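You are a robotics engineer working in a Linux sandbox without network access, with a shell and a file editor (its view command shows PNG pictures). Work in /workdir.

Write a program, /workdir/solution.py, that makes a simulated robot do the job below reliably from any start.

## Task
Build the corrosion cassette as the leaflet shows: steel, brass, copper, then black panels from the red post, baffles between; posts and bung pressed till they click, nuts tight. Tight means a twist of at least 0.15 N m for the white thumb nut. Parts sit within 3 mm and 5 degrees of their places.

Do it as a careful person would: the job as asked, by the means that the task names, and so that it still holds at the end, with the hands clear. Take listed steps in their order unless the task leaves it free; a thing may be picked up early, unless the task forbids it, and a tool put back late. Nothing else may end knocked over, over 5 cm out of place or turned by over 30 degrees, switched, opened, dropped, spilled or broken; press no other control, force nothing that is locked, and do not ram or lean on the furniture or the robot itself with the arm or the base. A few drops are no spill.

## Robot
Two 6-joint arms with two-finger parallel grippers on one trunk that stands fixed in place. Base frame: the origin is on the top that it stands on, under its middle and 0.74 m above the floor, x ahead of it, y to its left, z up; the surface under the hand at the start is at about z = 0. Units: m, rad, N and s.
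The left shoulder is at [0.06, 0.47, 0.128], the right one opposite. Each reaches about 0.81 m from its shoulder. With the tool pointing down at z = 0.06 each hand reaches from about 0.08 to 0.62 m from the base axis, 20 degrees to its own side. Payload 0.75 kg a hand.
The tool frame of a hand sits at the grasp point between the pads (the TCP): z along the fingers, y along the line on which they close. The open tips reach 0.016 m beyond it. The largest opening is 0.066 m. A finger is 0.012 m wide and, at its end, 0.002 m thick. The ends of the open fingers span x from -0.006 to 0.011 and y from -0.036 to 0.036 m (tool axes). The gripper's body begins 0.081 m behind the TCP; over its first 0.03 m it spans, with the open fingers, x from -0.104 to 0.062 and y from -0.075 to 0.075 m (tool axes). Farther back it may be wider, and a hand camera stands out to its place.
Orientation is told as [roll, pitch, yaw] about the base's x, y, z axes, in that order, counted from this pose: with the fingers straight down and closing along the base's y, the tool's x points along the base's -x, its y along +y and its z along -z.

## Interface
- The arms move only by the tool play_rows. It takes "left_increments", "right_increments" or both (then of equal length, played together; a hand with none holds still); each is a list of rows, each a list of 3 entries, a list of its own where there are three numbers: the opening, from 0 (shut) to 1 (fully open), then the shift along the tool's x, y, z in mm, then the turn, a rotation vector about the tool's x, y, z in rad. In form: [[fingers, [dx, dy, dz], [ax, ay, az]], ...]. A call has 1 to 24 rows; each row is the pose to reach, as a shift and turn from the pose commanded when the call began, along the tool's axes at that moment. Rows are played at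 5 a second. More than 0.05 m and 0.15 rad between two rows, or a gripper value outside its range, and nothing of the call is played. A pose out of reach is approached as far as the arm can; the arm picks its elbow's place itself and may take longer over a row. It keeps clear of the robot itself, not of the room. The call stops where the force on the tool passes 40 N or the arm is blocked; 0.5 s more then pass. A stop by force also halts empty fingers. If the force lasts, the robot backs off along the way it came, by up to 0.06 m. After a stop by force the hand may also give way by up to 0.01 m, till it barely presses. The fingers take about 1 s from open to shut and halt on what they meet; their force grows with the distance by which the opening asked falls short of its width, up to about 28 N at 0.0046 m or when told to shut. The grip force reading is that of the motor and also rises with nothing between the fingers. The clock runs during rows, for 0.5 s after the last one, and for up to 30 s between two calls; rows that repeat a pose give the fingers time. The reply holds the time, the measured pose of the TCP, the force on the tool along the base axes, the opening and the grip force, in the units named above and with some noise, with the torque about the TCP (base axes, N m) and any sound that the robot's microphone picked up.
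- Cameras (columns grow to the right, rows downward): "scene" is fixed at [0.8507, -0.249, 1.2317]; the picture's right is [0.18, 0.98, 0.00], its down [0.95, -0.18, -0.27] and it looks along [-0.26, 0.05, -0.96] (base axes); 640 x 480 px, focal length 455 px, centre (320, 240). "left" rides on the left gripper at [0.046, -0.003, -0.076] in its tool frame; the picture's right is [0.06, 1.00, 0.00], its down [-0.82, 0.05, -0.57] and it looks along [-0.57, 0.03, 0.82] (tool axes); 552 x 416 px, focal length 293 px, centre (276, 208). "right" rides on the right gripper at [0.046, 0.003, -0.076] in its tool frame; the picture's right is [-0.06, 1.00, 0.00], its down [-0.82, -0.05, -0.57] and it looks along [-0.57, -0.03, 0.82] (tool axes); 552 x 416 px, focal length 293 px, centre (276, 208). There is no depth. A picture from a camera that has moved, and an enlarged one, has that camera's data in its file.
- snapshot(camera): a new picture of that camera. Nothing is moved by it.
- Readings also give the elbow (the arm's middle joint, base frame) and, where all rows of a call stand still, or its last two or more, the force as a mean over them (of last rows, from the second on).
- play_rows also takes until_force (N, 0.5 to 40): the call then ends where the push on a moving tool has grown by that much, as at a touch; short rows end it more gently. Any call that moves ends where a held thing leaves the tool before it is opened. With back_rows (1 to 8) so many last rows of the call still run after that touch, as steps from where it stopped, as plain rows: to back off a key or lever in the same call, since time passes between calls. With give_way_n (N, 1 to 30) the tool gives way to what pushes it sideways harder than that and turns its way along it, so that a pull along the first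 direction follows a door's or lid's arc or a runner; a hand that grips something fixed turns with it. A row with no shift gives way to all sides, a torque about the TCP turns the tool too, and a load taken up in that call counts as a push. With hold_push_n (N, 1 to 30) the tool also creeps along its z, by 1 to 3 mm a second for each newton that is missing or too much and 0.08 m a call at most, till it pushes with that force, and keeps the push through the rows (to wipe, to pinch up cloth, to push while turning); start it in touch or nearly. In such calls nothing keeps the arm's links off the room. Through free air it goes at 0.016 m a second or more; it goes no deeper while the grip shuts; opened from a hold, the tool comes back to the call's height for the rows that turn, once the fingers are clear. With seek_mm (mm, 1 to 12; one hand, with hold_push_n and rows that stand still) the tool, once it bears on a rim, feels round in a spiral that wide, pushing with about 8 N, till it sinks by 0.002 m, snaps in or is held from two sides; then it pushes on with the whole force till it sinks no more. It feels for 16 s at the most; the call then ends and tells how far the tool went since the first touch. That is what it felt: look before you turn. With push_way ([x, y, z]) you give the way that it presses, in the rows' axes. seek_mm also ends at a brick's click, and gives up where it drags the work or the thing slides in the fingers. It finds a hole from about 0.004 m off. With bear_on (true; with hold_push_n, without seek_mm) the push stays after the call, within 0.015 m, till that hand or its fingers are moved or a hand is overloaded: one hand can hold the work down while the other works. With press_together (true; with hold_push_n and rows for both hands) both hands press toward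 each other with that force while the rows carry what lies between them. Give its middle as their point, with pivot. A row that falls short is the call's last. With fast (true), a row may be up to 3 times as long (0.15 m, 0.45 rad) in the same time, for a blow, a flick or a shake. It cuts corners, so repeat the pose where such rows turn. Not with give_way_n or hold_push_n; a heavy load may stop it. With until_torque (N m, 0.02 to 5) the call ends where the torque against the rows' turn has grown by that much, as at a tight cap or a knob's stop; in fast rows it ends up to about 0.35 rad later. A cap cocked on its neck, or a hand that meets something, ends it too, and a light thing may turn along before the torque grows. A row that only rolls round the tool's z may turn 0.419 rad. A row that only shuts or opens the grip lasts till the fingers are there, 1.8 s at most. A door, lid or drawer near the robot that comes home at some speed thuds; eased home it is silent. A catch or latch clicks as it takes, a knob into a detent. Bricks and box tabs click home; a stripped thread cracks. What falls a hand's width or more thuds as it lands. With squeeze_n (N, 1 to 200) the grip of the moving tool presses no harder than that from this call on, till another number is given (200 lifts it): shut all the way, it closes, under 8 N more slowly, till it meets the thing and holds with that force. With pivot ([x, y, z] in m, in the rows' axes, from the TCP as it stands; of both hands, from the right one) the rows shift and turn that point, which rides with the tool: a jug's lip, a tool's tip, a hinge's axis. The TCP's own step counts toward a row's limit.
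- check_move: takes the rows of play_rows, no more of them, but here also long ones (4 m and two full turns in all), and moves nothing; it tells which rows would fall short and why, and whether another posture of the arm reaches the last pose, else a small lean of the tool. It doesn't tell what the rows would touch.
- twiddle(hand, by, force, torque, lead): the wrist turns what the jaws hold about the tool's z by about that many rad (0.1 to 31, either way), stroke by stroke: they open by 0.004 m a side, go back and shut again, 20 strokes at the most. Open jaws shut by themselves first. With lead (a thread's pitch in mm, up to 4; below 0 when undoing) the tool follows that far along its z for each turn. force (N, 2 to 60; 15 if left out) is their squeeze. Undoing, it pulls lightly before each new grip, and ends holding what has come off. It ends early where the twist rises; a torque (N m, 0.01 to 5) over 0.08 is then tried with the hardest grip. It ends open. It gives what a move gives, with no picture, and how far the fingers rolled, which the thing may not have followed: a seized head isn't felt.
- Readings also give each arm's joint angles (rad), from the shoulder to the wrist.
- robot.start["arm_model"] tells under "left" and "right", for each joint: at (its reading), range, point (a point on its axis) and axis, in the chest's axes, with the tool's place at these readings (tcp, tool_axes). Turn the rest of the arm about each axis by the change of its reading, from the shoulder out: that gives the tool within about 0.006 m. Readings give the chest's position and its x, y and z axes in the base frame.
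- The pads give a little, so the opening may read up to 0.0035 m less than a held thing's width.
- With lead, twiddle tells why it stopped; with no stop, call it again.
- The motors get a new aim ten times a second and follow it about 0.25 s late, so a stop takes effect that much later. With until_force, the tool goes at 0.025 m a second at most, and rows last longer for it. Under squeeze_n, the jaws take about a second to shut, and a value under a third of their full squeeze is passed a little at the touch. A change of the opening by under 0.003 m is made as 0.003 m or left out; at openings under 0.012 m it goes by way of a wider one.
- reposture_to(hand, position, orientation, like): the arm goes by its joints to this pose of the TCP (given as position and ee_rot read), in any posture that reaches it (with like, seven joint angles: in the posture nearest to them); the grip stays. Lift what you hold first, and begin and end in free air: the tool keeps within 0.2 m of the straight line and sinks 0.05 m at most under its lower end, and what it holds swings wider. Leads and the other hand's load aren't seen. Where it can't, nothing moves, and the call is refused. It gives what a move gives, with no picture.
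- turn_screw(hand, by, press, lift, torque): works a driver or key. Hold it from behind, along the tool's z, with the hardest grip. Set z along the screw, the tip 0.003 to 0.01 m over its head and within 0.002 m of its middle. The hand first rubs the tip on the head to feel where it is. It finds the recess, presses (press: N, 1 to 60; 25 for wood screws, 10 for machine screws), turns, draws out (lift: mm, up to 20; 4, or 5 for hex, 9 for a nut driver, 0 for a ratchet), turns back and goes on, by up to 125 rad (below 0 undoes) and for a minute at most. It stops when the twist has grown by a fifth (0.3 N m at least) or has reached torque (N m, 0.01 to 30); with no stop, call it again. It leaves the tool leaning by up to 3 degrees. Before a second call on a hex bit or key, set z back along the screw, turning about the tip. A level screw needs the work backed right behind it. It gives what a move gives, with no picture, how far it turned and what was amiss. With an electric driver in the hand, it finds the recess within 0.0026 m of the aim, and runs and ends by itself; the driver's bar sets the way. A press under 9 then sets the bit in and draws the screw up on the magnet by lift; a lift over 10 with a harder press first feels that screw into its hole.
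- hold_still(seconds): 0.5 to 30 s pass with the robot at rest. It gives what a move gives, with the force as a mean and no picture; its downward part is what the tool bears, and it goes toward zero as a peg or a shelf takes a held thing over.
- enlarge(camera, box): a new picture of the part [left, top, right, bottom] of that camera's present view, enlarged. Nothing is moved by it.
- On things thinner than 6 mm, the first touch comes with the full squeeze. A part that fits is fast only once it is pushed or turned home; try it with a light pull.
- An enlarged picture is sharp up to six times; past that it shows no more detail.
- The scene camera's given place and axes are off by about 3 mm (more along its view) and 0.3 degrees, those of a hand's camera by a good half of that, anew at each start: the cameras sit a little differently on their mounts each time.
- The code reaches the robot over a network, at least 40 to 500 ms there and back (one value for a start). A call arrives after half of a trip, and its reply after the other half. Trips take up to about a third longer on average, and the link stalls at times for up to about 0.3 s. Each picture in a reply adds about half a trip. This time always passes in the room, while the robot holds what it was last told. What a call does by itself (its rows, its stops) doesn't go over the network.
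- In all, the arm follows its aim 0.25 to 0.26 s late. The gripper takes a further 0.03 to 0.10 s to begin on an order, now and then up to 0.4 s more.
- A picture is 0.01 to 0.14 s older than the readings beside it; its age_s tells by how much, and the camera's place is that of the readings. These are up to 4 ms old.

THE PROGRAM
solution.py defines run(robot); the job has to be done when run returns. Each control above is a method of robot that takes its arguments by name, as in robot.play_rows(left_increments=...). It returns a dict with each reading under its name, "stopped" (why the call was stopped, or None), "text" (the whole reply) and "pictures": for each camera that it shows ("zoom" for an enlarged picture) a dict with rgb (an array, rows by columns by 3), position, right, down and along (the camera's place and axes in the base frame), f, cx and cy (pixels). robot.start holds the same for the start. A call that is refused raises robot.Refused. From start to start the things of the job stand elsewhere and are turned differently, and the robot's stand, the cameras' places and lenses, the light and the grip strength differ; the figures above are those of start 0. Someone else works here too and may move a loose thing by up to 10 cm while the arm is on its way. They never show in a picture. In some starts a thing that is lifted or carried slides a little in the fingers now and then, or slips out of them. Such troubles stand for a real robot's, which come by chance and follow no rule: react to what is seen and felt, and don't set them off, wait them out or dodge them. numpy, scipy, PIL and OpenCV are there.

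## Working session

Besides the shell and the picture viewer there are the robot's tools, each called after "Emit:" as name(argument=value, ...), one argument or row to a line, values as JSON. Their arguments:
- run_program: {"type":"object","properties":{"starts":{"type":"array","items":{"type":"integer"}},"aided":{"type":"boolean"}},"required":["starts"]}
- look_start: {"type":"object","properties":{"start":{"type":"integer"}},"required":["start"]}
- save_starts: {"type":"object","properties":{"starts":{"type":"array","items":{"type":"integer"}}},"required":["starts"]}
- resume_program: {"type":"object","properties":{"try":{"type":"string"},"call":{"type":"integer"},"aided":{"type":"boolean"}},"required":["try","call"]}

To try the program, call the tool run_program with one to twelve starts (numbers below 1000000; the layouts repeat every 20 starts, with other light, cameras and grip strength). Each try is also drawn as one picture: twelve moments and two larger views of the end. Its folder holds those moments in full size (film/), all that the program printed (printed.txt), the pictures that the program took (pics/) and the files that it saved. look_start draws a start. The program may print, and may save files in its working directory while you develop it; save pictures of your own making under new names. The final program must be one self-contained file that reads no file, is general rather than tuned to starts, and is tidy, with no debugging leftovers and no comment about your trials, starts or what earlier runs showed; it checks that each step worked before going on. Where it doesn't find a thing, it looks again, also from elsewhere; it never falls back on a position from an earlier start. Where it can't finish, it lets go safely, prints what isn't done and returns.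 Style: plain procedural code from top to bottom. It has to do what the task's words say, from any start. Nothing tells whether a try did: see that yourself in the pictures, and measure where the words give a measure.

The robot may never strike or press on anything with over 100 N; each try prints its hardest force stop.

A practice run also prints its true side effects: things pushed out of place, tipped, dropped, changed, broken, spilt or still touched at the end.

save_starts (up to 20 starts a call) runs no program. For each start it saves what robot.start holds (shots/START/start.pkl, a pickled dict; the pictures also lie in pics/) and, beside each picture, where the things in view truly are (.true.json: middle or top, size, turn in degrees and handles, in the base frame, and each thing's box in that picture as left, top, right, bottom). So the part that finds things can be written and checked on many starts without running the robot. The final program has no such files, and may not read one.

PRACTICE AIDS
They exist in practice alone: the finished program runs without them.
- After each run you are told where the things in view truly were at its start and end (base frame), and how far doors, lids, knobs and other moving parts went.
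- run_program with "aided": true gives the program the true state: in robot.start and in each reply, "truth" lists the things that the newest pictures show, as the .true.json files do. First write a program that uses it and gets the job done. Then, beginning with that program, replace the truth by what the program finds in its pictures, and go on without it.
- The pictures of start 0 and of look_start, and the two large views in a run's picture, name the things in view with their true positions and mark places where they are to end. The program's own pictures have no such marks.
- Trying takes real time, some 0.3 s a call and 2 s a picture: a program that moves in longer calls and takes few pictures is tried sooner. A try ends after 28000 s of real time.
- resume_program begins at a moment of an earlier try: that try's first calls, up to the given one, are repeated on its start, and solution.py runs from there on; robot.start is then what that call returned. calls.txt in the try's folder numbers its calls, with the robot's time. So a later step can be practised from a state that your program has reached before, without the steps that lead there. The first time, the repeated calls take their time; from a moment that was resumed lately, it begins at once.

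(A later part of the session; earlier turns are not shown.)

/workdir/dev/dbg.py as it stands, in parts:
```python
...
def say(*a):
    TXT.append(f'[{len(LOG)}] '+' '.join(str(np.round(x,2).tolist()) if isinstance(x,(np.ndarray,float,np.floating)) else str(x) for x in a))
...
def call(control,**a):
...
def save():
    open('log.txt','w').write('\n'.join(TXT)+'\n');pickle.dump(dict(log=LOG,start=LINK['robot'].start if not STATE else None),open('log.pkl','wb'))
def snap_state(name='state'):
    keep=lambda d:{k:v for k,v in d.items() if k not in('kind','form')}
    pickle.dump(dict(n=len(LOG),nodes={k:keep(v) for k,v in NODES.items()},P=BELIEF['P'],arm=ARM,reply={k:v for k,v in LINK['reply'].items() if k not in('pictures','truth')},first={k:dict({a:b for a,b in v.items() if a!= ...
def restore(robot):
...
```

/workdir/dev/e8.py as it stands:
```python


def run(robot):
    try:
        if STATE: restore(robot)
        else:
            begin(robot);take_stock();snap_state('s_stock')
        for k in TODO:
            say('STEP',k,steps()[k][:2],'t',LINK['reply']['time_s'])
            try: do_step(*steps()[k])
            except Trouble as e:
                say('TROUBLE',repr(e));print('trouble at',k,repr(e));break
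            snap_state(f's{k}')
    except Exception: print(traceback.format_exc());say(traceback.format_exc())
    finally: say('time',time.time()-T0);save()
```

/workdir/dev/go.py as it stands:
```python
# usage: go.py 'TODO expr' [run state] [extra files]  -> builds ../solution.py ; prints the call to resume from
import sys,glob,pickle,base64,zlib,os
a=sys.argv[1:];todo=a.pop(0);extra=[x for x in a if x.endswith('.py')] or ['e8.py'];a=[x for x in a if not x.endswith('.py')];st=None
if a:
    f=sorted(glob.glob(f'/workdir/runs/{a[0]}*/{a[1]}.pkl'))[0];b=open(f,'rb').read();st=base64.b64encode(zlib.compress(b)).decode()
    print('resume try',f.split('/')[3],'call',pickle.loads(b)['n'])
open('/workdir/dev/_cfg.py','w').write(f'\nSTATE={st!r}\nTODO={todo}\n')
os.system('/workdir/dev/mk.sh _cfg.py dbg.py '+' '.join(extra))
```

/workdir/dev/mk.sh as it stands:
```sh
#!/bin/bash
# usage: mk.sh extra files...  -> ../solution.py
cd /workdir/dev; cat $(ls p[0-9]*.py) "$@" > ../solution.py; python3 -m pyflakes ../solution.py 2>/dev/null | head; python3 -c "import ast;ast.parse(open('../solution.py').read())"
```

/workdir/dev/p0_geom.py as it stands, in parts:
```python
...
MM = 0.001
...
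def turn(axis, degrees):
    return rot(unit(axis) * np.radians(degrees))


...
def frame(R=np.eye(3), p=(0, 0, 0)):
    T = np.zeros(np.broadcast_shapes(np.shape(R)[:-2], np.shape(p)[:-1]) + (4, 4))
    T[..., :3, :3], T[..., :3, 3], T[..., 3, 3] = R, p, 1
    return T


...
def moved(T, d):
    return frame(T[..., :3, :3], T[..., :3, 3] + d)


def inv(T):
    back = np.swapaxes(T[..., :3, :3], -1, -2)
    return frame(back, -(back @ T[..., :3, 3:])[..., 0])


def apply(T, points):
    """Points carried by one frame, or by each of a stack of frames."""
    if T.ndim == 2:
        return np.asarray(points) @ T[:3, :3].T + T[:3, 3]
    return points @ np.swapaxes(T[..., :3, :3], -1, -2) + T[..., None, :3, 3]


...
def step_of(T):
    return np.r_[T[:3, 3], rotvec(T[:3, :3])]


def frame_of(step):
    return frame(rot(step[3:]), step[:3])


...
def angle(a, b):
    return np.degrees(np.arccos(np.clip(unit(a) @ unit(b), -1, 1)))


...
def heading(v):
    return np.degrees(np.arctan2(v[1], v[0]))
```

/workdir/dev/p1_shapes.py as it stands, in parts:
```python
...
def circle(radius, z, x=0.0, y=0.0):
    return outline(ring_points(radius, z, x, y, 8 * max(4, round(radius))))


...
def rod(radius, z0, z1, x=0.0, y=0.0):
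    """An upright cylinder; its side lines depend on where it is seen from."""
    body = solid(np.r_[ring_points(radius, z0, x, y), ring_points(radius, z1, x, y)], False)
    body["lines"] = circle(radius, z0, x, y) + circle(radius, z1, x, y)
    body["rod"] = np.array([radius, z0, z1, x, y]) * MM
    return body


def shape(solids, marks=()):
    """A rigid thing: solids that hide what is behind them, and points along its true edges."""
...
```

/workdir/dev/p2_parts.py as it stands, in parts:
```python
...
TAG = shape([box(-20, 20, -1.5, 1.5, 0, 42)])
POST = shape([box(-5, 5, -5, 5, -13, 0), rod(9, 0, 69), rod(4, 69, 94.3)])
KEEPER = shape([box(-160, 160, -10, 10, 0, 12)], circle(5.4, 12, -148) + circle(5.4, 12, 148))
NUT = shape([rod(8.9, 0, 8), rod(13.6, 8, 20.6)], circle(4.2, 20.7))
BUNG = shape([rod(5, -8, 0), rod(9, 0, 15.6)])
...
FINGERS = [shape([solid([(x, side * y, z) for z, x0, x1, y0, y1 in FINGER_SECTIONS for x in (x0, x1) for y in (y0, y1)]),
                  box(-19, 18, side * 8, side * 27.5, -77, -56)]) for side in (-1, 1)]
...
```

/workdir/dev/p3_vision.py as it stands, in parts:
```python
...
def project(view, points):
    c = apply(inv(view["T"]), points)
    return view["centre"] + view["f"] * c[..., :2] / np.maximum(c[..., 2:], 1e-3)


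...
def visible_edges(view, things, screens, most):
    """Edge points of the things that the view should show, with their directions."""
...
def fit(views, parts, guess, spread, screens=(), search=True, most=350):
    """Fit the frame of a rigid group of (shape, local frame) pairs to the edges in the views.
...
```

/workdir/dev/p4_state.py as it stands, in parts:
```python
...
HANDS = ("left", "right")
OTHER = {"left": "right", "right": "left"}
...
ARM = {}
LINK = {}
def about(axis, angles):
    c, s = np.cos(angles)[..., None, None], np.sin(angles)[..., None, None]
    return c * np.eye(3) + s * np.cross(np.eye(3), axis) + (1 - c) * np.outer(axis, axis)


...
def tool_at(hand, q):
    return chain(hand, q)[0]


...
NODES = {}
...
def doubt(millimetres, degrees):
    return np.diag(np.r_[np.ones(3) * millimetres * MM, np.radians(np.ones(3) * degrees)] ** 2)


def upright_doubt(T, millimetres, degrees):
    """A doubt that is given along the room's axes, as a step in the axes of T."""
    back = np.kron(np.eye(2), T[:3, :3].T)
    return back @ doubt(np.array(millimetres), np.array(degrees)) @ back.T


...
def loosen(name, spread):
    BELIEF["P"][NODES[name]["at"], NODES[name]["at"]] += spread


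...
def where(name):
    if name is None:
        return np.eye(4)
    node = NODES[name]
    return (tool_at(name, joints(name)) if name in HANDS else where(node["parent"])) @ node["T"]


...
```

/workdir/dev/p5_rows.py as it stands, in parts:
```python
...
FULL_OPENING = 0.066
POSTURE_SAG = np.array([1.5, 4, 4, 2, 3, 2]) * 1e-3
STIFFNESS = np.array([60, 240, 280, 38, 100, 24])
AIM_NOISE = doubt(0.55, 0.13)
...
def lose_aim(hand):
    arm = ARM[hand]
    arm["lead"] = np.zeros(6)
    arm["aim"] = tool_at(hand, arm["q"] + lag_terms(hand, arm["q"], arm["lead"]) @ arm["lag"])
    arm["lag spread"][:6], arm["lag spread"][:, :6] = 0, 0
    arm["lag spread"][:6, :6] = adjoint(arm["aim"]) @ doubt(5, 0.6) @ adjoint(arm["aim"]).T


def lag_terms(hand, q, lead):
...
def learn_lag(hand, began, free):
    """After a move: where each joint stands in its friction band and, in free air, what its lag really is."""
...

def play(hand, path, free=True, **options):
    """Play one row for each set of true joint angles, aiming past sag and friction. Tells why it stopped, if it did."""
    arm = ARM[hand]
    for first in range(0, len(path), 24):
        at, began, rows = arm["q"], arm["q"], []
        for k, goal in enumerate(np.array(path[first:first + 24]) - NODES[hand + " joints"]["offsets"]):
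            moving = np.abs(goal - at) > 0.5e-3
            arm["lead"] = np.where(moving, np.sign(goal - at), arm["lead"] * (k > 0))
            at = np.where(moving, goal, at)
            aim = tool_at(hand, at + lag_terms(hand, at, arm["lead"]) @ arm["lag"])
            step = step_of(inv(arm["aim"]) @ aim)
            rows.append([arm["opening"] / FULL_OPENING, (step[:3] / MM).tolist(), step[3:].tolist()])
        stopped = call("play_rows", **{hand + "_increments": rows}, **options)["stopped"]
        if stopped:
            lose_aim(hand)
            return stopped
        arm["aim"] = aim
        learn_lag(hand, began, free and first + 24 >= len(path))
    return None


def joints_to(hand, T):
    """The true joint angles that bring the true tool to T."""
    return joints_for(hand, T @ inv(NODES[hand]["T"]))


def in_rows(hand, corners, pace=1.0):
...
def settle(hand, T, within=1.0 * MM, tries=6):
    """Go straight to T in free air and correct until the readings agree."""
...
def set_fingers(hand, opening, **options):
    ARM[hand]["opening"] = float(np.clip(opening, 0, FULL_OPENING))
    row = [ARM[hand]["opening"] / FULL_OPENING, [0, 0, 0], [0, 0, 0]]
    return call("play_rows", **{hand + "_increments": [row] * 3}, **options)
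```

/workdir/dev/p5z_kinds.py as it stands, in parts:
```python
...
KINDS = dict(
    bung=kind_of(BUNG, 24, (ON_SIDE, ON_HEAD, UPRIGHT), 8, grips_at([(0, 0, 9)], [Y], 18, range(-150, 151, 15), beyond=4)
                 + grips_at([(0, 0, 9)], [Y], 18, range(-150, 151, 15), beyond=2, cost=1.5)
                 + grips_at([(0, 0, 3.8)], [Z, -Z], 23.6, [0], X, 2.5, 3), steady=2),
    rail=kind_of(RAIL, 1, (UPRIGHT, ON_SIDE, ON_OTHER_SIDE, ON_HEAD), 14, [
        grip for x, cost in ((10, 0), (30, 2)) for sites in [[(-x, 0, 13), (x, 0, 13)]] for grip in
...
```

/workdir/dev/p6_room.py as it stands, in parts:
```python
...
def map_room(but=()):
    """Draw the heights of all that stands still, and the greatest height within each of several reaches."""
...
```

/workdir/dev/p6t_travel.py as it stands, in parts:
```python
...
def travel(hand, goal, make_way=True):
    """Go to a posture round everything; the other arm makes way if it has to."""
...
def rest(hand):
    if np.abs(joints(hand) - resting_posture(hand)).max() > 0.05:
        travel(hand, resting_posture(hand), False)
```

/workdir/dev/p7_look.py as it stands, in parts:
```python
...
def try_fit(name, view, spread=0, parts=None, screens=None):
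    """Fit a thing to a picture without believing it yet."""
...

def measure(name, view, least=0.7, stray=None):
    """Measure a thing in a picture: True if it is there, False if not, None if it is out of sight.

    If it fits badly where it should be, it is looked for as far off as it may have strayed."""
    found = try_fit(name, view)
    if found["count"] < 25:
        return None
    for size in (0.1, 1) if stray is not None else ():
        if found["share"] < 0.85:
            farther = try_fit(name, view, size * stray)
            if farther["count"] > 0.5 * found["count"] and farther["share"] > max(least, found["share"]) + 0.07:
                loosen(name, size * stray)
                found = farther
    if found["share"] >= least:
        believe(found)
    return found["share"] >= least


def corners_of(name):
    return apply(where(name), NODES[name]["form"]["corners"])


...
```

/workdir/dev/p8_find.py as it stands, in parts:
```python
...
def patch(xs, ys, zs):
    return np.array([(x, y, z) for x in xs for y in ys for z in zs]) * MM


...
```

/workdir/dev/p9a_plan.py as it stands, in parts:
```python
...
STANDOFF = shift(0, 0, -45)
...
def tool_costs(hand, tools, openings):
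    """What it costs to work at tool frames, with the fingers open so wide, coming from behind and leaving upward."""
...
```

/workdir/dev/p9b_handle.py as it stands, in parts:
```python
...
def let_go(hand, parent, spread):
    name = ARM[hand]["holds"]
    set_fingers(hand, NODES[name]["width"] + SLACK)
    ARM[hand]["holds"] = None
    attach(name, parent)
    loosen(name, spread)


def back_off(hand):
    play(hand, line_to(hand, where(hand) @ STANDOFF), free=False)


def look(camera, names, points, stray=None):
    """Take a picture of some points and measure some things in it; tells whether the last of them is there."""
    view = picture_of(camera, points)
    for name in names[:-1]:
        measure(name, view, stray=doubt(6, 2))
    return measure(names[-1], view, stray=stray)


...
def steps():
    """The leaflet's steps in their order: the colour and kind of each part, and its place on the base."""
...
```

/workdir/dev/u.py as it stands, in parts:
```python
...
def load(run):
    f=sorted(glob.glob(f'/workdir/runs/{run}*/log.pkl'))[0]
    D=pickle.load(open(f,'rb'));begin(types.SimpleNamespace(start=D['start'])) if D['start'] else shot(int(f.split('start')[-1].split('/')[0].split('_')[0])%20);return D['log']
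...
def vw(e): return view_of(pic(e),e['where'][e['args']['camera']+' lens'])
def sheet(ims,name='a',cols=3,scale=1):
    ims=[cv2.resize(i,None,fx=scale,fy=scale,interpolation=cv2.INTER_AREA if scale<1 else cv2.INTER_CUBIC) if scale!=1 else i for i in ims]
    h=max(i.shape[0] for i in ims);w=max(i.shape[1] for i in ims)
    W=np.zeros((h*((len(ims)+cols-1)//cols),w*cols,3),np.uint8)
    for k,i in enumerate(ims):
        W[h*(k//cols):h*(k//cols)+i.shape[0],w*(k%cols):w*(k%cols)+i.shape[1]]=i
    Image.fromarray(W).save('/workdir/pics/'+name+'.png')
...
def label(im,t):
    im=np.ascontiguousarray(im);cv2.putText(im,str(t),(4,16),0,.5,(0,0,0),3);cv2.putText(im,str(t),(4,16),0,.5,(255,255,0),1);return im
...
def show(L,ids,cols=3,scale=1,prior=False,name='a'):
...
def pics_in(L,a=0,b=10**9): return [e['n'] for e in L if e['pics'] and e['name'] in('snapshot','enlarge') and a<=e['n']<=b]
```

```bash
cd /workdir/runs/017_start9; cut -c1-170 log.txt | grep -v "fit .*True" | grep -v " arc "; cd ../../dev; python3 - <<'E'
exec(open('/workdir/dev/u.py').read())
L=load('017');ids=[k for k in pics_in(L,613) if L[k]['args']['camera']=='right']
show(L,[ids[k] for k in (0,2,3,4,8,12,16,-1)],4,.55)
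E
```

```text
[613] STEP 18 ('white', 'nut') t 1048.9
[613] PLAN nut 1 0.78 left
[620] shut left nut 1 27.0 26.5 33.4 [-0.43, -0.19, -0.91]
[622]   fit left nut 1 False 0.61 169 [0.7, 0.7, -0.0] [1.1, -0.3, 0.0]
[622] PLAN nut 1 0.68 insert
[631] hover [-0.73, 0.09, 16.93, -2.68, 3.25, 0.52] [0.24, 0.26, 0.25, 2.99, 3.31, 28.28]
[632] down 7.0 [0.98, 0.14, 7.13, 0.03, 1.67, 1.03] [2.0, -1.6, 6.5]
[634] seen [1.16, 0.87, 7.33, 38.47, -12.65, 0.45]
[634] range 0 -60
[636] stroke 0 60 None [1.28, 2.67, 7.36, 13.78, 3.84, -1037.96] [-9.7, 5.6, -1.8] [0.01, -0.14, 0.07] 0.03 14.2
[637] held [1.09, -0.12, 6.73, 22.91, -8.96, -1037.81]
[639] free [0.27, -0.76, 6.2, 16.97, -8.43, -1047.76]
[642] stroke 1 120 None [-0.29, 3.19, 6.13, 15.32, -11.48, -2088.23] [-12.0, 7.8, -0.8] [-0.16, -0.29, 0.07] 0.03 10.0
[643] held [0.84, 0.09, 6.67, 24.74, 1.68, -2087.97]
[645] free [0.44, -0.12, 6.36, 22.49, 4.92, -2089.72]
[650] stroke 2 180 None [-0.01, 2.95, 6.01, 35.19, 3.96, -3127.36] [-9.4, 6.7, -0.3] [-0.14, -0.11, 0.01] 0.03 10.0
[651] held [0.87, 0.43, 6.73, 22.72, 20.88, -3127.25]
[653] free [0.74, 0.18, 6.56, 28.29, 13.27, -3128.31]
[657] stroke 3 240 None [1.05, 3.15, 6.02, -18.83, -5.46, 2111.21] [-13.4, 8.9, 0.4] [-0.14, -0.31, 0.05] 0.03 10.6
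[658] held [1.03, 0.25, 6.58, -12.43, -18.14, 2111.31]
[660] free [1.11, 0.2, 6.51, -8.59, -20.04, 2109.39]
[665] stroke 4 300 None [1.11, 1.98, 6.43, -5.24, -22.14, 1069.94] [-12.7, 8.8, -0.1] [-0.14, -0.31, 0.08] 0.03 10.4
[666] held [1.08, 0.46, 6.34, 2.84, -19.07, 1070.05]
[668] free [1.14, 0.23, 6.29, -0.12, -19.88, 1061.64]
[671] stroke 5 360 None [1.23, 2.53, 5.92, 5.89, -18.37, 26.95] [-10.5, 6.9, 0.0] [-0.05, -0.19, 0.11] 0.03 10.5
[672] held [1.27, 0.45, 6.23, 11.19, -15.51, 27.0]
[674] free [0.58, -0.17, 5.73, 9.03, -14.28, 18.48]
[679] stroke 6 420 None [0.63, 2.38, 5.47, 9.23, -15.45, -1020.32] [-12.9, 9.2, -0.6] [-0.11, -0.36, 0.1] 0.03 10.0
[680] held [1.29, 0.67, 6.18, 19.15, -5.36, -1020.27]
[682] free [0.99, 0.39, 5.88, 16.84, -12.3, -1026.7]
[685] stroke 7 480 None [1.04, 2.35, 5.31, 12.99, -20.82, -2067.86] [-13.4, 9.8, 0.0] [-0.1, -0.32, 0.07] 0.03 10.1
[686] held [1.05, 0.63, 5.96, 21.27, -0.02, -2067.76]
[688] free [0.95, 0.54, 5.8, 21.93, 2.4, -2067.85]
[691] stroke 8 540 None [1.66, 2.43, 5.52, 29.81, 6.76, -3112.08] [-6.5, 3.4, 1.1] [0.13, 0.07, 0.0] 0.03 10.4
[692] held [1.25, 0.73, 5.83, 25.32, 13.13, -3112.05]
[694] free [1.04, 0.62, 5.63, 21.32, 18.51, -3112.11]
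[699] stroke 9 600 None [1.56, 2.11, 5.26, -16.81, -21.78, 2130.15] [-10.5, 7.4, -0.7] [-0.15, -0.37, 0.08] 0.03 9.5
[700] held [1.15, 0.68, 5.52, -7.95, -20.0, 2130.26]
[702] free [1.08, 0.62, 5.42, -6.87, -20.03, 2122.04]
[706] stroke 10 660 None [-0.11, 1.6, 5.38, -1.24, -13.81, 1089.94] [-10.6, 7.4, 0.1] [-0.2, -0.06, 0.1] 0.03 9.6
[707] held [1.01, 0.57, 5.26, 1.27, -16.79, 1089.92]
[709] free [0.67, 0.08, 4.86, -0.92, -15.49, 1079.63]
[712] stroke 11 720 None [1.42, 2.25, 4.6, 0.97, -16.14, 42.81] [-12.2, 9.3, 1.1] [-0.11, -0.37, 0.07] 0.03 10.0
[713] held [1.58, 0.38, 5.25, 6.0, -17.38, 42.8]
[715] free [1.44, 0.33, 5.11, 10.53, -13.84, 41.68]
[718] TROUBLE Done()
[718] time 489.62
```

View /workdir/pics/a.png

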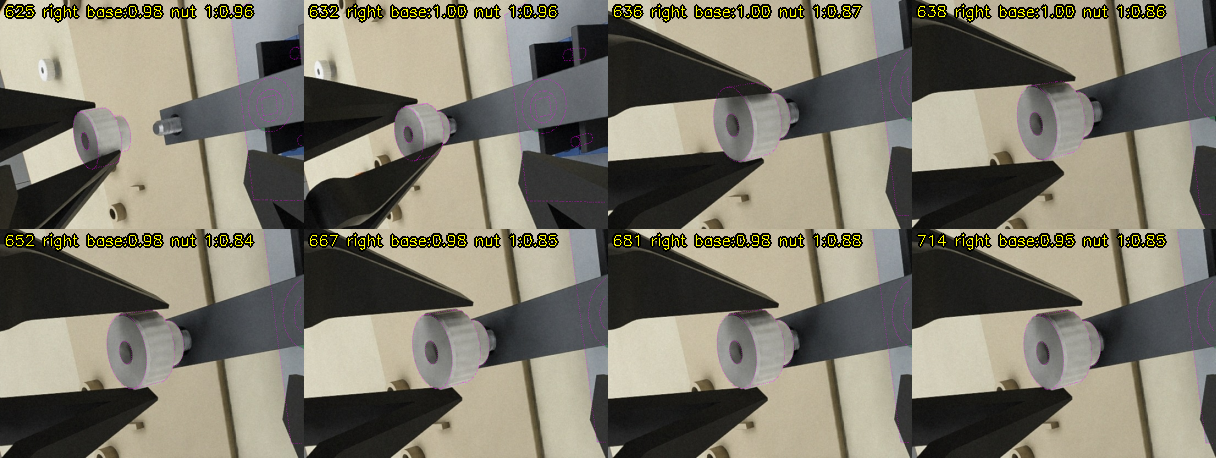

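```bash
cd /workdir/dev
cat > x3.py <<'E'


def rel(name,goal): return step_of(inv(where("base") @ goal) @ where(name)) * 1e3
def best_arc(stud):
    kind, options = KINDS["nut"], []
    headings = np.arange(720, -1, -10)
    circle_frames = stud @ frame(about(Z, np.radians(headings)))
    for hand in HANDS:
        for grip, cost in zip(kind["grips"], kind["costs"]):
            if grip[2, 2] > -0.6: continue
            tools = circle_frames @ grip
            costs = tool_costs(hand, tools, 0.04)
            smooth = np.r_[np.abs(np.diff(joints_to(hand, tools), axis=0)).max(1) < 0.45, False]
            for first in range(36):
                for last in range(first + 3, first + 19):
                    if smooth[first:last].all():
                        options.append((costs[first:last + 1].max() + 2 * cost + 300 / (10 * (last - first)), hand, headings[first], headings[last], grip))
    return min(options, key=lambda o: o[0])
def screw(name, goal):
    map_room([name])
    cost, hand, a, b, grip = best_arc(where("base") @ moved(goal, 3 * MM * Z))
    say('arc',cost,hand,a,b,angle(grip[:3,2],-Z))
    def tool(heading, sink=0):
        return frame(where("base")[:3, :3] @ turn(Z, heading), where(name)[:3, 3] - sink * Z) @ grip
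    def sweep(a, b, sink=0, step=7):
        n = int(abs(a - b) / step) + 2
        return joints_to(hand, np.array([tool(a + (b - a) * min(1, s), sink * min(1, s)) for s in np.arange(1, n + 3) / n]))
    rest(OTHER[hand]);map_room()
    ARM[hand]["opening"] = 0.04
    travel(hand, joints_to(hand, tool(a) @ STANDOFF))
    look(hand, ["base", name], np.r_[corners_of(name), apply(where(name), patch((-50, 50), (-50, 50), [0]))])
    seated=0
    for k in range(40):
        settle(hand, tool(a), 1 * MM, 3)
        loosen("base", upright_doubt(where("base"), [0.5, 0.5, 0], [0, 0, 0.2]))
        loosen(name, doubt(np.array([0.2, 0.2, 0.4]), 0.3))
        look(hand, ["base", "keeper", name], np.r_[corners_of(name), apply(where(name), patch((-50, 50), (-50, 50), [0]))])
        settle(hand, tool(a), 0.8 * MM, 2)
        sq=[12,12,12,12,18,18,24,24,200,200,200,200][seated]
        set_fingers(hand, 0, squeeze_n=sq)
        t0=np.dot(LINK['reply'][hand+'_wrist_torque'],where(hand)[:3,2])
        st=play(hand, sweep(a, b, 1.25 * MM * (a - b) / 360), free=False)
        r=LINK['reply'];z=where(hand)[:3,2]
        say('stroke',k,sq,st,rel(name,goal)[:3],np.dot(r[hand+'_wrist_torque'],z)/z[2],t0/z[2],r[hand+'_wrist_torque'],r[hand+'_wrist_force'],r[hand+'_grasp_force'],step_of(inv(where(hand))@tool(b))*1e3,where('base')[:2,3]*1e3,heading(where('base')[:3,0]))
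        set_fingers(hand, 0.04)
        NODES[name]["T"] = moved(NODES[name]["T"], -min(1.1 * MM * (a - b) / 360,max(0,rel(name,goal)[2]*MM)) * Z)
        if k==10: snap_state('s_k10')
        if seated or abs(np.dot(r[hand+'_wrist_torque'],z)/z[2])>.2 or k>27: seated+=1
        if seated>10: break
        play(hand, sweep(b, a, 0, 10))
    back_off(hand)
def run(robot):
    try:
        restore(robot);goal=steps()[18][2];name=ARM['left']['holds']
        let_go('left','base',doubt(1,1));back_off('left');look('right',['base',name],corners_of(name));say('let go',rel(name,goal))
        screw(name,goal)
        look('left',['base',name],corners_of(name));say('end',rel(name,goal))
    except Exception: print(traceback.format_exc());say(traceback.format_exc())
    finally: say('time',time.time()-T0);save()
E
python3 go.py '[18]' 017 s_nut x3.py
```

```text
resume try 017_start9 call 634
```

Emit:
resume_program(
  try="017_start9",
  call=634,
)

```text
start 9: the program ran to its end; ended at 1116 s after 18 calls; force stops 0; side effects: none; picture: runs/018_start9/film.png
truly, at the start (base frame, m): cassette base middle [0.483, -0.016, 0.016], turned 90.0 degrees; slotted rail middle [0.515, 0.232, 0.017], turned 180.0 degrees; slotted rail middle [0.515, 0.274, 0.017], turned 180.0 degrees; steel panel middle [0.55, -0.279, 0.036], turned 90.0 degrees; steel panel middle [0.625, -0.321, 0.036], turned 90.0 degrees; white baffle middle [0.475, -0.363, 0.036], turned 90.0 degrees; brass panel middle [0.625, -0.237, 0.036], turned 90.0 degrees; brass panel middle [0.475, -0.321, 0.036], turned 90.0 degrees; white baffle middle [0.55, -0.363, 0.036], turned 90.0 degrees; copper panel middle [0.625, -0.363, 0.036], turned 90.0 degrees; copper panel middle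 [0.55, -0.237, 0.036], turned 90.0 degrees; white baffle middle [0.475, -0.279, 0.036], turned 90.0 degrees; anodised panel middle [0.625, -0.279, 0.036], turned 90.0 degrees; anodised panel middle [0.55, -0.321, 0.036], turned 90.0 degrees; keeper bar middle [0.516, 0.32, 0.02], turned 180.0 degrees; purple lot tag middle [0.398, -0.27, 0.027], turned 90.0 degrees
truly, at the end (base frame, m): cassette base middle [0.482, -0.016, 0.016], turned 91.0 degrees; slotted rail middle [0.458, -0.016, 0.029], turned 91.0 degrees; slotted rail middle [0.506, -0.015, 0.029], turned -90.0 degrees; steel panel middle [0.484, -0.115, 0.056], turned 90.0 degrees; steel panel middle [0.483, -0.095, 0.056], turned 90.0 degrees; white baffle middle [0.481, 0.044, 0.056], turned 90.0 degrees; brass panel middle [0.483, -0.055, 0.056], turned 91.0 degrees; brass panel middle [0.482, -0.036, 0.056], turned 90.0 degrees; white baffle middle [0.483, -0.075, 0.056], turned 90.0 degrees; anodised panel middle [0.482, 0.085, 0.056], turned -90.0 degrees; anodised panel middle [0.482, 0.064, 0.056], turned -90.0 degrees; keeper bar middle [0.482, -0.015, 0.093], turned 91.0 degrees; purple lot tag middle [0.398, -0.27, 0.027], turned 90.0 degrees; red post middle [0.483, -0.164, 0.059], turned -89.0 degrees; white thumb nut middle [0.48, 0.132, 0.117], turned 151.0 degrees; green post middle [0.48, 0.132, 0.059], turned -89.0 degrees
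Traceback (most recent call last):
  File "solution.py", line 1920, in run
    screw(name,goal)
    ~~~~~^^^^^^^^^^^
  File "solution.py", line 1914, in screw
    play(hand, sweep(b, a, 0, 10))
    ~~~~^^^^^^^^^^^^^^^^^^^^^^^^^^
  File "solution.py", line 701, in play
    stopped = call("play_rows", **{hand + "_increments": rows}, **options)["stopped"]
              ~~~~^^^^^^^^^^^^^^^^^^^^^^^^^^^^^^^^^^^^^^^^^^^^^^^^^^^^^^^^
  File "solution.py", line 1828, in call
    r=_call(control,**a)
  File "solution.py", line 601, in call
    reply = getattr(LINK["robot"], control)(**arguments)
Refused: row 1 steps farther than a row can; nothing moved
```

```bash
cd /workdir/runs/018_start9; cut -c1-250 log.txt | grep -v "Traceback\|File\|\^\^" | head -30
```

```text
[638]   fit right nut 1 False 0.6 267 [-1.1, -0.3, 1.6] [-0.1, 1.1, 0.0]
[638] let go [-1.33, 0.87, 5.18, 35.23, 30.94, 2357.33]
[638] arc 3.2 left 650 530 30.0
[642]   fit left base True 1.0 49 [-1.1, 0.3, 0.2] [0.1, -0.1, -0.2]
[642]   fit left nut 1 True 0.86 216 [-0.6, 0.2, 2.8] [-2.2, -0.4, -0.0]
[646]   fit left base True 0.98 43 [-0.1, 0.2, -0.4] [-0.1, -0.0, -0.1]
[646]   fit left keeper True 0.98 215 [-0.2, -0.2, -0.9] [0.4, -0.2, -0.4]
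[646]   fit left nut 1 True 0.93 204 [1.0, -0.3, 1.0] [0.1, 0.0, 0.1]
[650] stroke 0 12 None [-1.27, 0.84, 8.49] 0.03 0.06 [-0.28, -0.22, 0.18] [-11.2, 3.9, 0.9] 9.8 [1.31, 0.9, -0.56, 1.74, 5.48, -1.89] [478.88, -15.69] 90.06
    screw(name,goal)
    play(hand, sweep(b, a, 0, 10))
    stopped = call("play_rows", **{hand + "_increments": rows}, **options)["stopped"]
    r=_call(control,**a)
    reply = getattr(LINK["robot"], control)(**arguments)
Refused: row 1 steps farther than a row can; nothing moved

[651] time 75.57
```

```bash
cd /workdir/dev; python3 - <<'E'
exec(open('/workdir/dev/u.py').read())
ims=[]
for run,ks in(('018',(637,641)),('017',(621,625))):
  L=load(run)
  for k in ks:
    e=L[k];v=vw(e);v['T']=np.eye(4);f=[f for f in e['fits'] if 'nut' in f['name']][-1]
    u=project(v,apply(f['rel'],NUT['corners']));c=(u.min(0)+u.max(0))/2;h=np.ptp(u,axis=0).max()*.65;s=300/(2*h)
    M=np.array([[s,0,150-s*c[0]],[0,s,150-s*c[1]]]);im=cv2.warpAffine(v['rgb'],M,(300,300),flags=cv2.INTER_CUBIC)
    ims.append(im.copy())
    for p in project(v,visible_edges(v,[(NUT,f['rel'])],[],4000)[0]): cv2.circle(im,tuple(np.rint(M@np.r_[p,1]).astype(int).tolist()),1,(255,0,255),-1)
    ims.append(im)
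sheet(ims,cols=4)
E
```

```text
(no output)
```

View /workdir/pics/a.png

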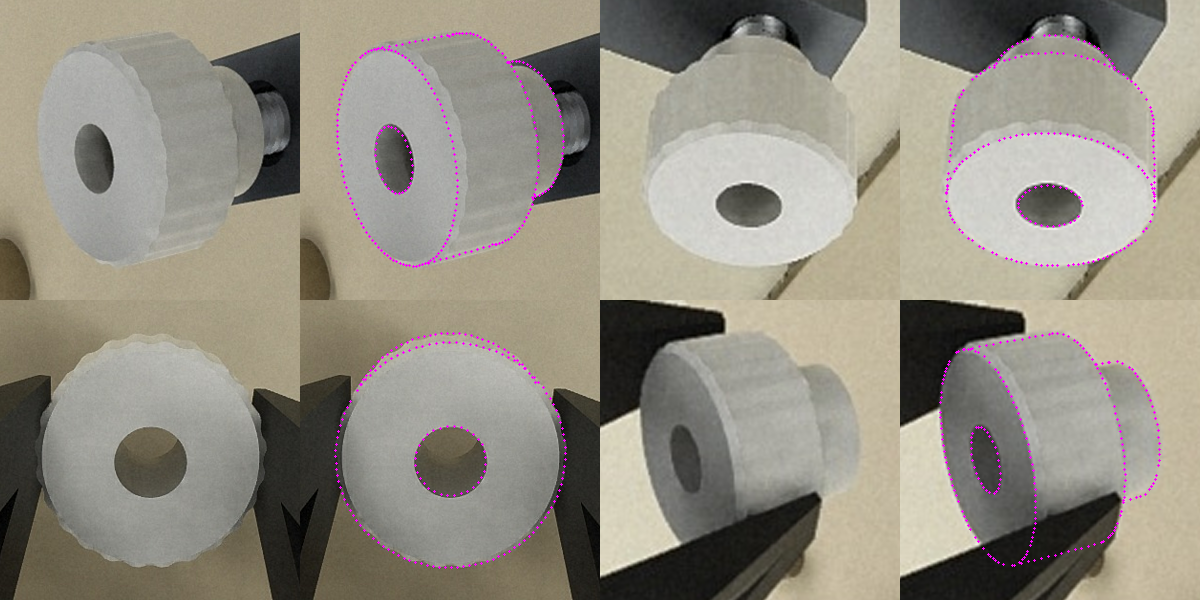

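```bash
cd /workdir/dev; python3 - <<'E'
s=open('p2_parts.py').read()
s=s.replace("NUT = shape([rod(8.9, 0, 8), rod(13.6, 8, 20.6)], circle(4.2, 20.7))","NUT = shape([rod(9, 0, 8), rod(13.7, 8, 20), rod(12.75, 19, 21)], circle(4.25, 21.05))")
s=s.replace("rod(4, 69, 94.3)","rod(4, 69, 94.5)")
open('p2_parts.py','w').write(s)
s=open('p5_rows.py').read()
old=s[s.index('def play('):s.index('def joints_to')]
new='''def play(hand, path, free=True, **options):
    """Play one row for each set of true joint angles, aiming past sag and friction. Tells why it stopped, if it did."""
    arm = ARM[hand]
    goals = list(np.array(path) - NODES[hand + " joints"]["offsets"])
    while goals:
        at, began, aim, rows = arm["q"], arm["q"], arm["aim"], []
        while goals and len(rows) < 24:
            moving = np.abs(goals[0] - at) > 0.5e-3
            arm["lead"] = np.where(moving, np.sign(goals[0] - at), arm["lead"] * bool(rows))
            at = np.where(moving, goals[0], at)
            way = step_of(inv(aim) @ tool_at(hand, at + lag_terms(hand, at, arm["lead"]) @ arm["lag"]))
            length = max(np.linalg.norm(way[:3]) / 0.047, np.linalg.norm(way[3:]) / 0.14)
            aim = aim @ frame_of(way / np.ceil(max(length, 1)))
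            goals = goals[int(length <= 1):]
            step = step_of(inv(arm["aim"]) @ aim)
            rows.append([arm["opening"] / FULL_OPENING, (step[:3] / MM).tolist(), step[3:].tolist()])
        stopped = call("play_rows", **{hand + "_increments": rows}, **options)["stopped"]
        if stopped:
            lose_aim(hand)
            return stopped
        arm["aim"] = aim
        learn_lag(hand, began, free and not goals)
    return None


'''
s=s.replace(old,new);open('p5_rows.py','w').write(s)
E
cat > t20.py <<'E'
exec(open('/workdir/dev/u.py').read())
for run,ks in(('018',(637,641,645)),('017',(621,625,626,632,633,638,714))):
  L=load(run)
  for k in ks:
    e=L[k];v=vw(e);v['T']=np.eye(4);f=[f for f in e['fits'] if 'nut' in f['name']][-1]
    cam=inv(e['where'][e['args']['camera']+' lens'])
    scr=[(fo,cam@e['where'][h]@frame(p=s*e['arm'][h]['width']/2*Y)) for h in HANDS for fo,s in zip(FINGERS,(-1,1))]
    T,_,sh,n=fit([v],[(NUT,np.eye(4))],f['rel'],doubt(1.5,3),scr)
    print(run,k,e['args']['camera'],round(f['share'],2),round(sh,2),n,step_of(inv(f['rel'])@T)*1e3)
E
python3 t20.py
```

```text
018 637 right 0.6 0.58 338 [  0.07  -0.5    0.18 -55.68  17.81  -0.  ]
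018 641 left 0.86 0.85 284 [ 0.17 -0.1   0.75 11.47 54.92  0.  ]
018 645 left 0.93 0.89 245 [-0.75  0.06 -0.11  8.94 53.11 -0.  ]
017 621 left 0.61 0.66 275 [  0.23  -0.14   0.52  -9.85 -12.23   0.  ]
017 625 right 0.96 0.8 198 [ -1.84  -1.92  -1.17 -38.45  14.6   -0.  ]
017 626 left 0.72 0.81 273 [  0.09   0.02   1.66   2.84 -13.9   -0.  ]
017 632 right 0.96 0.81 191 [ -0.68  -1.06  -0.49 -49.24  20.97  -0.  ]
017 633 left 0.77 0.81 273 [-0.21  0.83 -0.05 98.05 16.62  0.  ]
017 638 right 0.86 0.72 253 [  0.03  -0.1    0.31 -52.05  -3.67  -0.  ]
017 714 right 0.85 0.72 295 [ -0.04   0.03   0.38 -35.48  39.33  -0.  ]
```

```bash
cd /workdir/dev; python3 - <<'E'
s=open('p7_look.py').read()
s=s.replace('''def measure(name, view, least=0.7, stray=None):''','''def measure(name, view, least=None, stray=None):''')
s=s.replace('''    found = try_fit(name, view)
    if found["count"] < 25:''','''    found = try_fit(name, view)
    least = least or (0.5 if NODES[name]["form"] is NUT else 0.7)
    if found["count"] < 25:''')
s=s.replace('''if found["share"] < 0.85:''','''if found["share"] < least + 0.15:''')
open('p7_look.py','w').write(s)
E
python3 go.py '[18]' 017 s_nut x3.py
```

```text
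resume try 017_start9 call 634
```

Emit:
resume_program(
  try="017_start9",
  call=634,
)

```text
start 9: the program ran to its end; ended at 1643 s after 233 calls; force stops 0; side effects: none; picture: runs/019_start9/film.png
truly, at the start (base frame, m): cassette base middle [0.483, -0.016, 0.016], turned 90.0 degrees; slotted rail middle [0.515, 0.232, 0.017], turned 180.0 degrees; slotted rail middle [0.515, 0.274, 0.017], turned 180.0 degrees; steel panel middle [0.55, -0.279, 0.036], turned 90.0 degrees; steel panel middle [0.625, -0.321, 0.036], turned 90.0 degrees; white baffle middle [0.475, -0.363, 0.036], turned 90.0 degrees; brass panel middle [0.625, -0.237, 0.036], turned 90.0 degrees; brass panel middle [0.475, -0.321, 0.036], turned 90.0 degrees; white baffle middle [0.55, -0.363, 0.036], turned 90.0 degrees; copper panel middle [0.625, -0.363, 0.036], turned 90.0 degrees; copper panel middle [0.55, -0.237, 0.036], turned 90.0 degrees; white baffle middle [0.475, -0.279, 0.036], turned 90.0 degrees; anodised panel middle [0.625, -0.279, 0.036], turned 90.0 degrees; anodised panel middle [0.55, -0.321, 0.036], turned 90.0 degrees; keeper bar middle [0.516, 0.32, 0.02], turned 180.0 degrees; purple lot tag middle [0.398, -0.27, 0.027], turned 90.0 degrees
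truly, at the end (base frame, m): cassette base middle [0.482, -0.015, 0.016], turned 91.0 degrees; slotted rail middle [0.458, -0.015, 0.029], turned 91.0 degrees; slotted rail middle [0.506, -0.015, 0.029], turned -89.0 degrees; steel panel middle [0.483, -0.115, 0.056], turned 91.0 degrees; steel panel middle [0.483, -0.095, 0.056], turned 90.0 degrees; white baffle middle [0.481, 0.045, 0.056], turned 90.0 degrees; brass panel middle [0.483, -0.055, 0.056], turned 91.0 degrees; brass panel middle [0.482, -0.035, 0.056], turned 91.0 degrees; white baffle middle [0.483, -0.075, 0.056], turned 90.0 degrees; anodised panel middle [0.482, 0.085, 0.056], turned -90.0 degrees; anodised panel middle [0.482, 0.065, 0.056], turned -89.0 degrees; keeper bar middle [0.481, -0.015, 0.093], turned 90.0 degrees; purple lot tag middle [0.398, -0.27, 0.027], turned 90.0 degrees; red post middle [0.483, -0.163, 0.059], turned -89.0 degrees; white thumb nut middle [0.48, 0.133, 0.11], turned -143.0 degrees; green post middle [0.48, 0.133, 0.059], turned -89.0 degrees
```

```bash
cd /workdir/runs/019_start9; cut -c1-250 log.txt | grep -v "fit .*True" | sed 's/None //; s/, / /g'
```

```text
[638] let go [-0.01 0.45 6.7 -37.23 -15.24 2356.87]
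[638] arc 3.2 left 650 530 30.0
[649] stroke 0 12 [-0.93 0.23 8.13] -0.13 0.01 [0.0 -0.39 0.1] [-10.6 5.6 0.9] 9.6 [2.89 1.03 -0.54 1.54 11.05 -4.16] [479.13 -15.63] 90.01
[657] stroke 1 12 [-0.97 0.25 8.06] -0.03 -0.01 [0.09 -0.1 0.02] [-4.6 0.5 0.9] 9.9 [3.53 0.62 0.73 1.69 6.36 -1.2] [479.0 -15.8] 90.06
[664] stroke 2 12 [-1.02 0.32 7.84] 0.01 0.11 [-0.18 -0.24 0.17] [-11.1 5.4 0.3] 9.8 [3.65 0.66 -0.96 -0.47 8.66 -3.97] [478.86 -15.96] 90.03
[671] stroke 3 12 [-1.08 0.31 7.42] -0.05 -0.01 [0.07 -0.28 0.1] [-14.0 8.0 0.5] 10.0 [1.8 0.41 -1.08 -1.97 4.84 3.31] [478.74 -16.01] 90.02
[677] stroke 4 12 [-1.14 0.33 7.01] -0.02 0.02 [0.02 -0.29 0.15] [-9.0 3.3 -1.4] 10.0 [3.04 0.78 -0.32 0.07 6.35 0.2] [478.62 -16.02] 90.01
[683] stroke 5 12 [-1.23 0.34 6.61] 0.03 0.04 [-0.13 -0.22 0.17] [-12.6 5.3 1.0] 10.1 [2.39 0.66 -0.44 -2.6 7.76 1.35] [478.52 -15.98] 90.0
[691] stroke 6 12 [-1.23 0.35 6.12] -0.07 -0.01 [0.13 -0.35 0.12] [-14.1 6.1 -0.2] 10.0 [1.2 0.4 -2.17 -3.25 1.85 -1.58] [478.51 -15.96] 89.99
[697] stroke 7 12 [-1.25 0.33 5.7] -0.04 -0.06 [-0.02 -0.32 0.15] [-12.8 5.5 1.2] 9.6 [2.65 0.74 -1.12 3.55 5.28 0.45] [478.45 -15.91] 89.97
[704] stroke 8 12 [-1.23 0.37 5.33] 0.04 -0.02 [0.0 -0.24 0.18] [-12.8 6.7 0.4] 9.6 [1.95 0.65 -1.28 0.77 2.85 2.21] [478.52 -15.92] 90.02
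[711] stroke 9 12 [-1.22 0.36 4.85] -0.1 -0.02 [0.1 -0.3 0.06] [-11.5 6.4 0.1] 9.5 [1.64 0.56 -0.94 -0.31 6.09 -0.64] [478.52 -16.0] 90.03
[719] stroke 10 12 [-1.24 0.39 4.48] 0.04 0.04 [-0.08 -0.24 0.19] [-14.2 6.8 -0.2] 9.8 [1.64 0.1 -0.56 -1.47 3.89 1.95] [478.4 -16.08] 90.01
[730] stroke 11 12 [-1.21 0.37 3.97] 0.03 -0.05 [-0.18 -0.17 0.15] [-11.9 5.3 0.3] 9.5 [2.74 0.5 -0.29 0.06 5.58 3.58] [478.32 -16.07] 90.0
[736] stroke 12 12 [-1.18 0.35 3.58] 0.08 -0.04 [-0.09 -0.19 0.2] [-12.1 5.1 0.0] 9.7 [1.99 0.56 -0.21 5.65 4.74 8.65] [478.3 -16.08] 90.02
[742] stroke 13 12 [-1.13 0.35 3.16] -0.11 0.02 [-0.03 -0.37 0.11] [-11.6 5.2 0.1] 9.2 [2.33 0.43 -0.91 0.46 5.37 -2.07] [478.31 -16.11] 90.03
[748] stroke 14 12 [-1.09 0.34 2.66] 0.03 0.07 [-0.07 -0.18 0.14] [-13.8 6.2 -0.3] 9.8 [1.71 0.55 -0.99 1.8 4.51 1.1] [478.31 -16.09] 90.03
[754] stroke 15 12 [-1.07 0.33 2.27] -0.06 0.0 [-0.03 -0.31 0.12] [-14.0 6.9 0.1] 9.3 [1.78 0.44 -1.02 -0.31 3.87 2.74] [478.34 -16.05] 90.04
[763] stroke 16 12 [-1.02 0.32 1.81] 0.05 0.05 [-0.04 -0.2 0.17] [-11.9 5.7 0.2] 9.9 [2.34 0.63 0.16 2.83 4.21 3.93] [478.37 -16.01] 90.04
[769] stroke 17 12 [-1.0 0.25 1.31] -0.03 -0.0 [-0.2 -0.26 0.14] [-10.9 4.7 0.2] 9.8 [1.88 0.81 -1.08 0.34 1.02 2.87] [478.38 -15.94] 90.04
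[777] stroke 18 12 [-0.95 0.18 0.78] 0.11 -0.05 [-0.04 -0.33 0.3] [-12.9 7.4 0.1] 12.5 [1.91 0.64 0.13 -3.6 3.92 16.64] [478.3 -15.99] 90.01
[783] stroke 19 12 [-0.9 0.13 0.65] 0.14 -0.02 [-0.04 -0.31 0.32] [-13.4 6.8 -0.2] 11.8 [2.51 0.8 -0.18 -2.83 2.91 19.14] [478.28 -16.0] 90.0
[791] stroke 20 12 [-0.89 0.09 0.62] 0.2 0.01 [-0.05 -0.23 0.34] [-12.1 4.3 0.0] 12.3 [3.11 0.88 -0.46 2.81 7.85 15.53] [478.22 -15.94] 90.02
[798] stroke 21 12 [-0.85 0.14 0.69] 0.15 -0.02 [0.03 -0.32 0.33] [-13.8 5.6 0.4] 12.2 [1.86 0.45 0.74 2.9 8.31 21.04] [478.22 -16.07] 90.04
[804] stroke 22 12 [-0.85 0.09 0.62] 0.16 0.0 [0.04 -0.32 0.34] [-13.2 6.5 0.5] 12.1 [1.95 0.43 -0.64 -0.76 3.81 14.72] [478.21 -16.05] 90.02
[812] stroke 23 12 [-0.83 0.14 0.63] 0.22 -0.06 [-0.17 -0.24 0.38] [-14.0 6.8 0.3] 12.2 [0.54 0.79 -0.47 -1.02 4.68 22.75] [478.2 -16.1] 90.03
[820] stroke 24 18 [-0.83 0.1 0.58] 0.31 0.03 [-0.12 -0.21 0.44] [-14.0 5.1 0.2] 18.5 [2.23 0.73 0.1 2.61 4.35 25.41] [478.05 -16.01] 90.07
[827] stroke 25 18 [-0.87 0.12 0.62] 0.17 -0.11 [-0.02 -0.36 0.38] [-14.2 6.6 0.2] 18.1 [1.03 0.37 -0.25 -1.51 2.65 30.1] [477.97 -15.99] 90.07
[835] stroke 26 24 [-0.86 0.04 0.56] 0.2 0.02 [0.02 -0.34 0.39] [-13.6 6.6 0.6] 18.7 [1.22 0.52 0.13 -0.09 3.26 28.53] [477.97 -16.01] 90.08
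[844] stroke 27 24 [-0.86 0.06 0.59] 0.29 -0.02 [-0.1 -0.31 0.48] [-14.0 5.6 -0.3] 19.4 [-0.23 0.59 -0.36 -0.62 5.36 31.32] [477.89 -16.0] 90.11
[850] stroke 28 200 [-0.81 -0.03 0.46] 0.07 -0.0 [-0.2 -0.31 0.27] [-13.0 7.0 -0.4] 33.1 [0.66 0.75 -0.06 1.12 2.28 14.05] [477.85 -16.03] 90.12
[857] stroke 29 200 [-0.8 0.05 0.55] 0.11 0.06 [0.03 -0.31 0.29] [-12.8 6.5 -0.5] 32.6 [2.17 0.72 -0.11 2.07 6.26 10.21] [477.79 -15.99] 90.16
[864] stroke 30 200 [-0.81 0.08 0.54] 0.13 -0.1 [-0.09 -0.32 0.32] [-13.2 5.8 -0.3] 33.2 [1.34 0.87 -0.89 -2.07 5.39 15.91] [477.86 -15.98] 90.18
[867] end [-0.75 0.19 0.28 -19.24 27.16 2356.8]
[867] time 778.45
```

```bash
cd /workdir/dev; python3 - <<'E'
exec(open('/workdir/dev/u.py').read())
L=load('019');ims=[]
for k in pics_in(L,775):
    e=L[k];v=vw(e);v['T']=np.eye(4);f=[f for f in e['fits'] if 'nut' in f['name']][-1]
    u=project(v,apply(f['rel'],NUT['corners']));c=(u.min(0)+u.max(0))/2;h=np.ptp(u,axis=0).max()*.6;s=200/(2*h)
    M=np.array([[s,0,100-s*c[0]],[0,s,100-s*c[1]]]);im=cv2.warpAffine(v['rgb'],M,(200,200),flags=cv2.INTER_CUBIC)
    im=np.clip((im.astype(float)-np.median(im))*2.5+140,0,255).astype(np.uint8);ims.append(label(im,k))
sheet(ims,cols=7)
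print(L[849]['r']['text'][:900])
E
```

```text
time_s: 1605.3
left_position: [0.4778, 0.1335, 0.1167]
left_ee_rot: [0.049, -0.466, -1.811]
left_wrist_force: [-13.0, 7.0, -0.4]
left_mean force: [-13.02, 6.69, -0.35]
left_wrist_torque: [-0.2, -0.31, 0.27]
left_width: 0.0262
left_grasp_force: 33.1
left_joint angles: [0.522, 0.527, 0.0, 1.253, 0.463, 1.21, -1.412]
left_elbow: [0.235, 0.369, 0.3566]
right_position: [0.2729, -0.5769, 0.1835]
right_ee_rot: [-0.024, -0.166, -0.464]
right_wrist_force: [-0.8, 0.3, 0.3]
right_mean force: [0.55, 0.22, -0.03]
right_wrist_torque: [-0.02, 0.02, 0.0]
right_width: 0.0659
right_grasp_force: 0.1
right_joint angles: [-0.443, -0.501, 0.0, 2.203, -0.028, 1.276, 0.028]
right_elbow: [-0.0231, -0.4309, 0.42]
left joints allow a turn about the tool's z of: [1.571, -4.363]
chest position: [-0.0002, -0.0, 0.1281]
chest axes: [[1.0, 0.0, 0.0], [0.0, 1.0, 0.0], [0.0, 0.0, 1.0]]
```

View /workdir/pics/a.png

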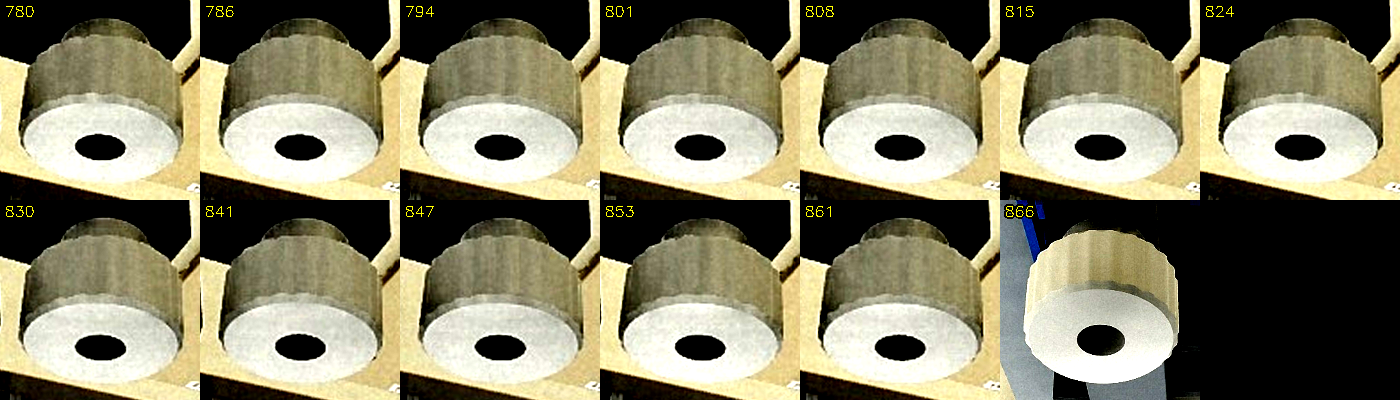

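```bash
cd /workdir/dev
sed -i 's/38, 100, 24\]/38, 100, 12]/' p5_rows.py
python3 - <<'E'
s=open('x3.py').read()
a=s.index("    seated=0");b=s.index("    back_off(hand)\ndef run")
s=s[:a]+'''    SQ=[12]*10+[8,12,12,18,18,24,24,200,200,200,12,12]
    def tru():
        r=call('snapshot',camera=hand);t=[t for t in r['truth'] if 'nut' in t['name'] and t['centre'][2]>.09]
        return [(x['yaw'],x['centre'][2]) for x in t]
    for k,sq in enumerate(SQ):
        settle(hand, tool(a), 1 * MM, 3)
        set_fingers(hand, 0, squeeze_n=sq)
        out=[]
        marks=[a,b] if k<7 else [a,a-30,a-60,a-90,b] if k<9 else [a,a-5,a-10,a-20,a-40]
        for p,q in zip(marks,marks[1:]):
            st=play(hand, sweep(p, q, 0), free=False)
            r=LINK['reply'];out.append((r[hand+'_wrist_torque'][2],round(step_of(inv(where(hand))@tool(q))[5]*1e3),r[hand+'_grasp_force']))
        set_fingers(hand, 0.04)
        say('stroke',k,sq,out,tru())
        if k==6: snap_state('s_k6')
        NODES[name]["T"] = moved(NODES[name]["T"], -min(1.25 * MM * (a - b) / 360,max(0,rel(name,goal)[2]*MM-.5*MM)) * Z)
        play(hand, sweep(marks[-1], a, 0, 8))
'''+s[b:]
s=s.replace("name=ARM['left']['holds']","name='nut 1'").replace("        let_go('left','base',doubt(1,1));back_off('left');look('right',['base',name],corners_of(name));say('let go',rel(name,goal))\n","        back_off('left')\n")
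open('x4.py','w').write(s)
E
python3 go.py '[18]' 019 s_k10 x4.py
```

```text
resume try 019_start9 call 720
```

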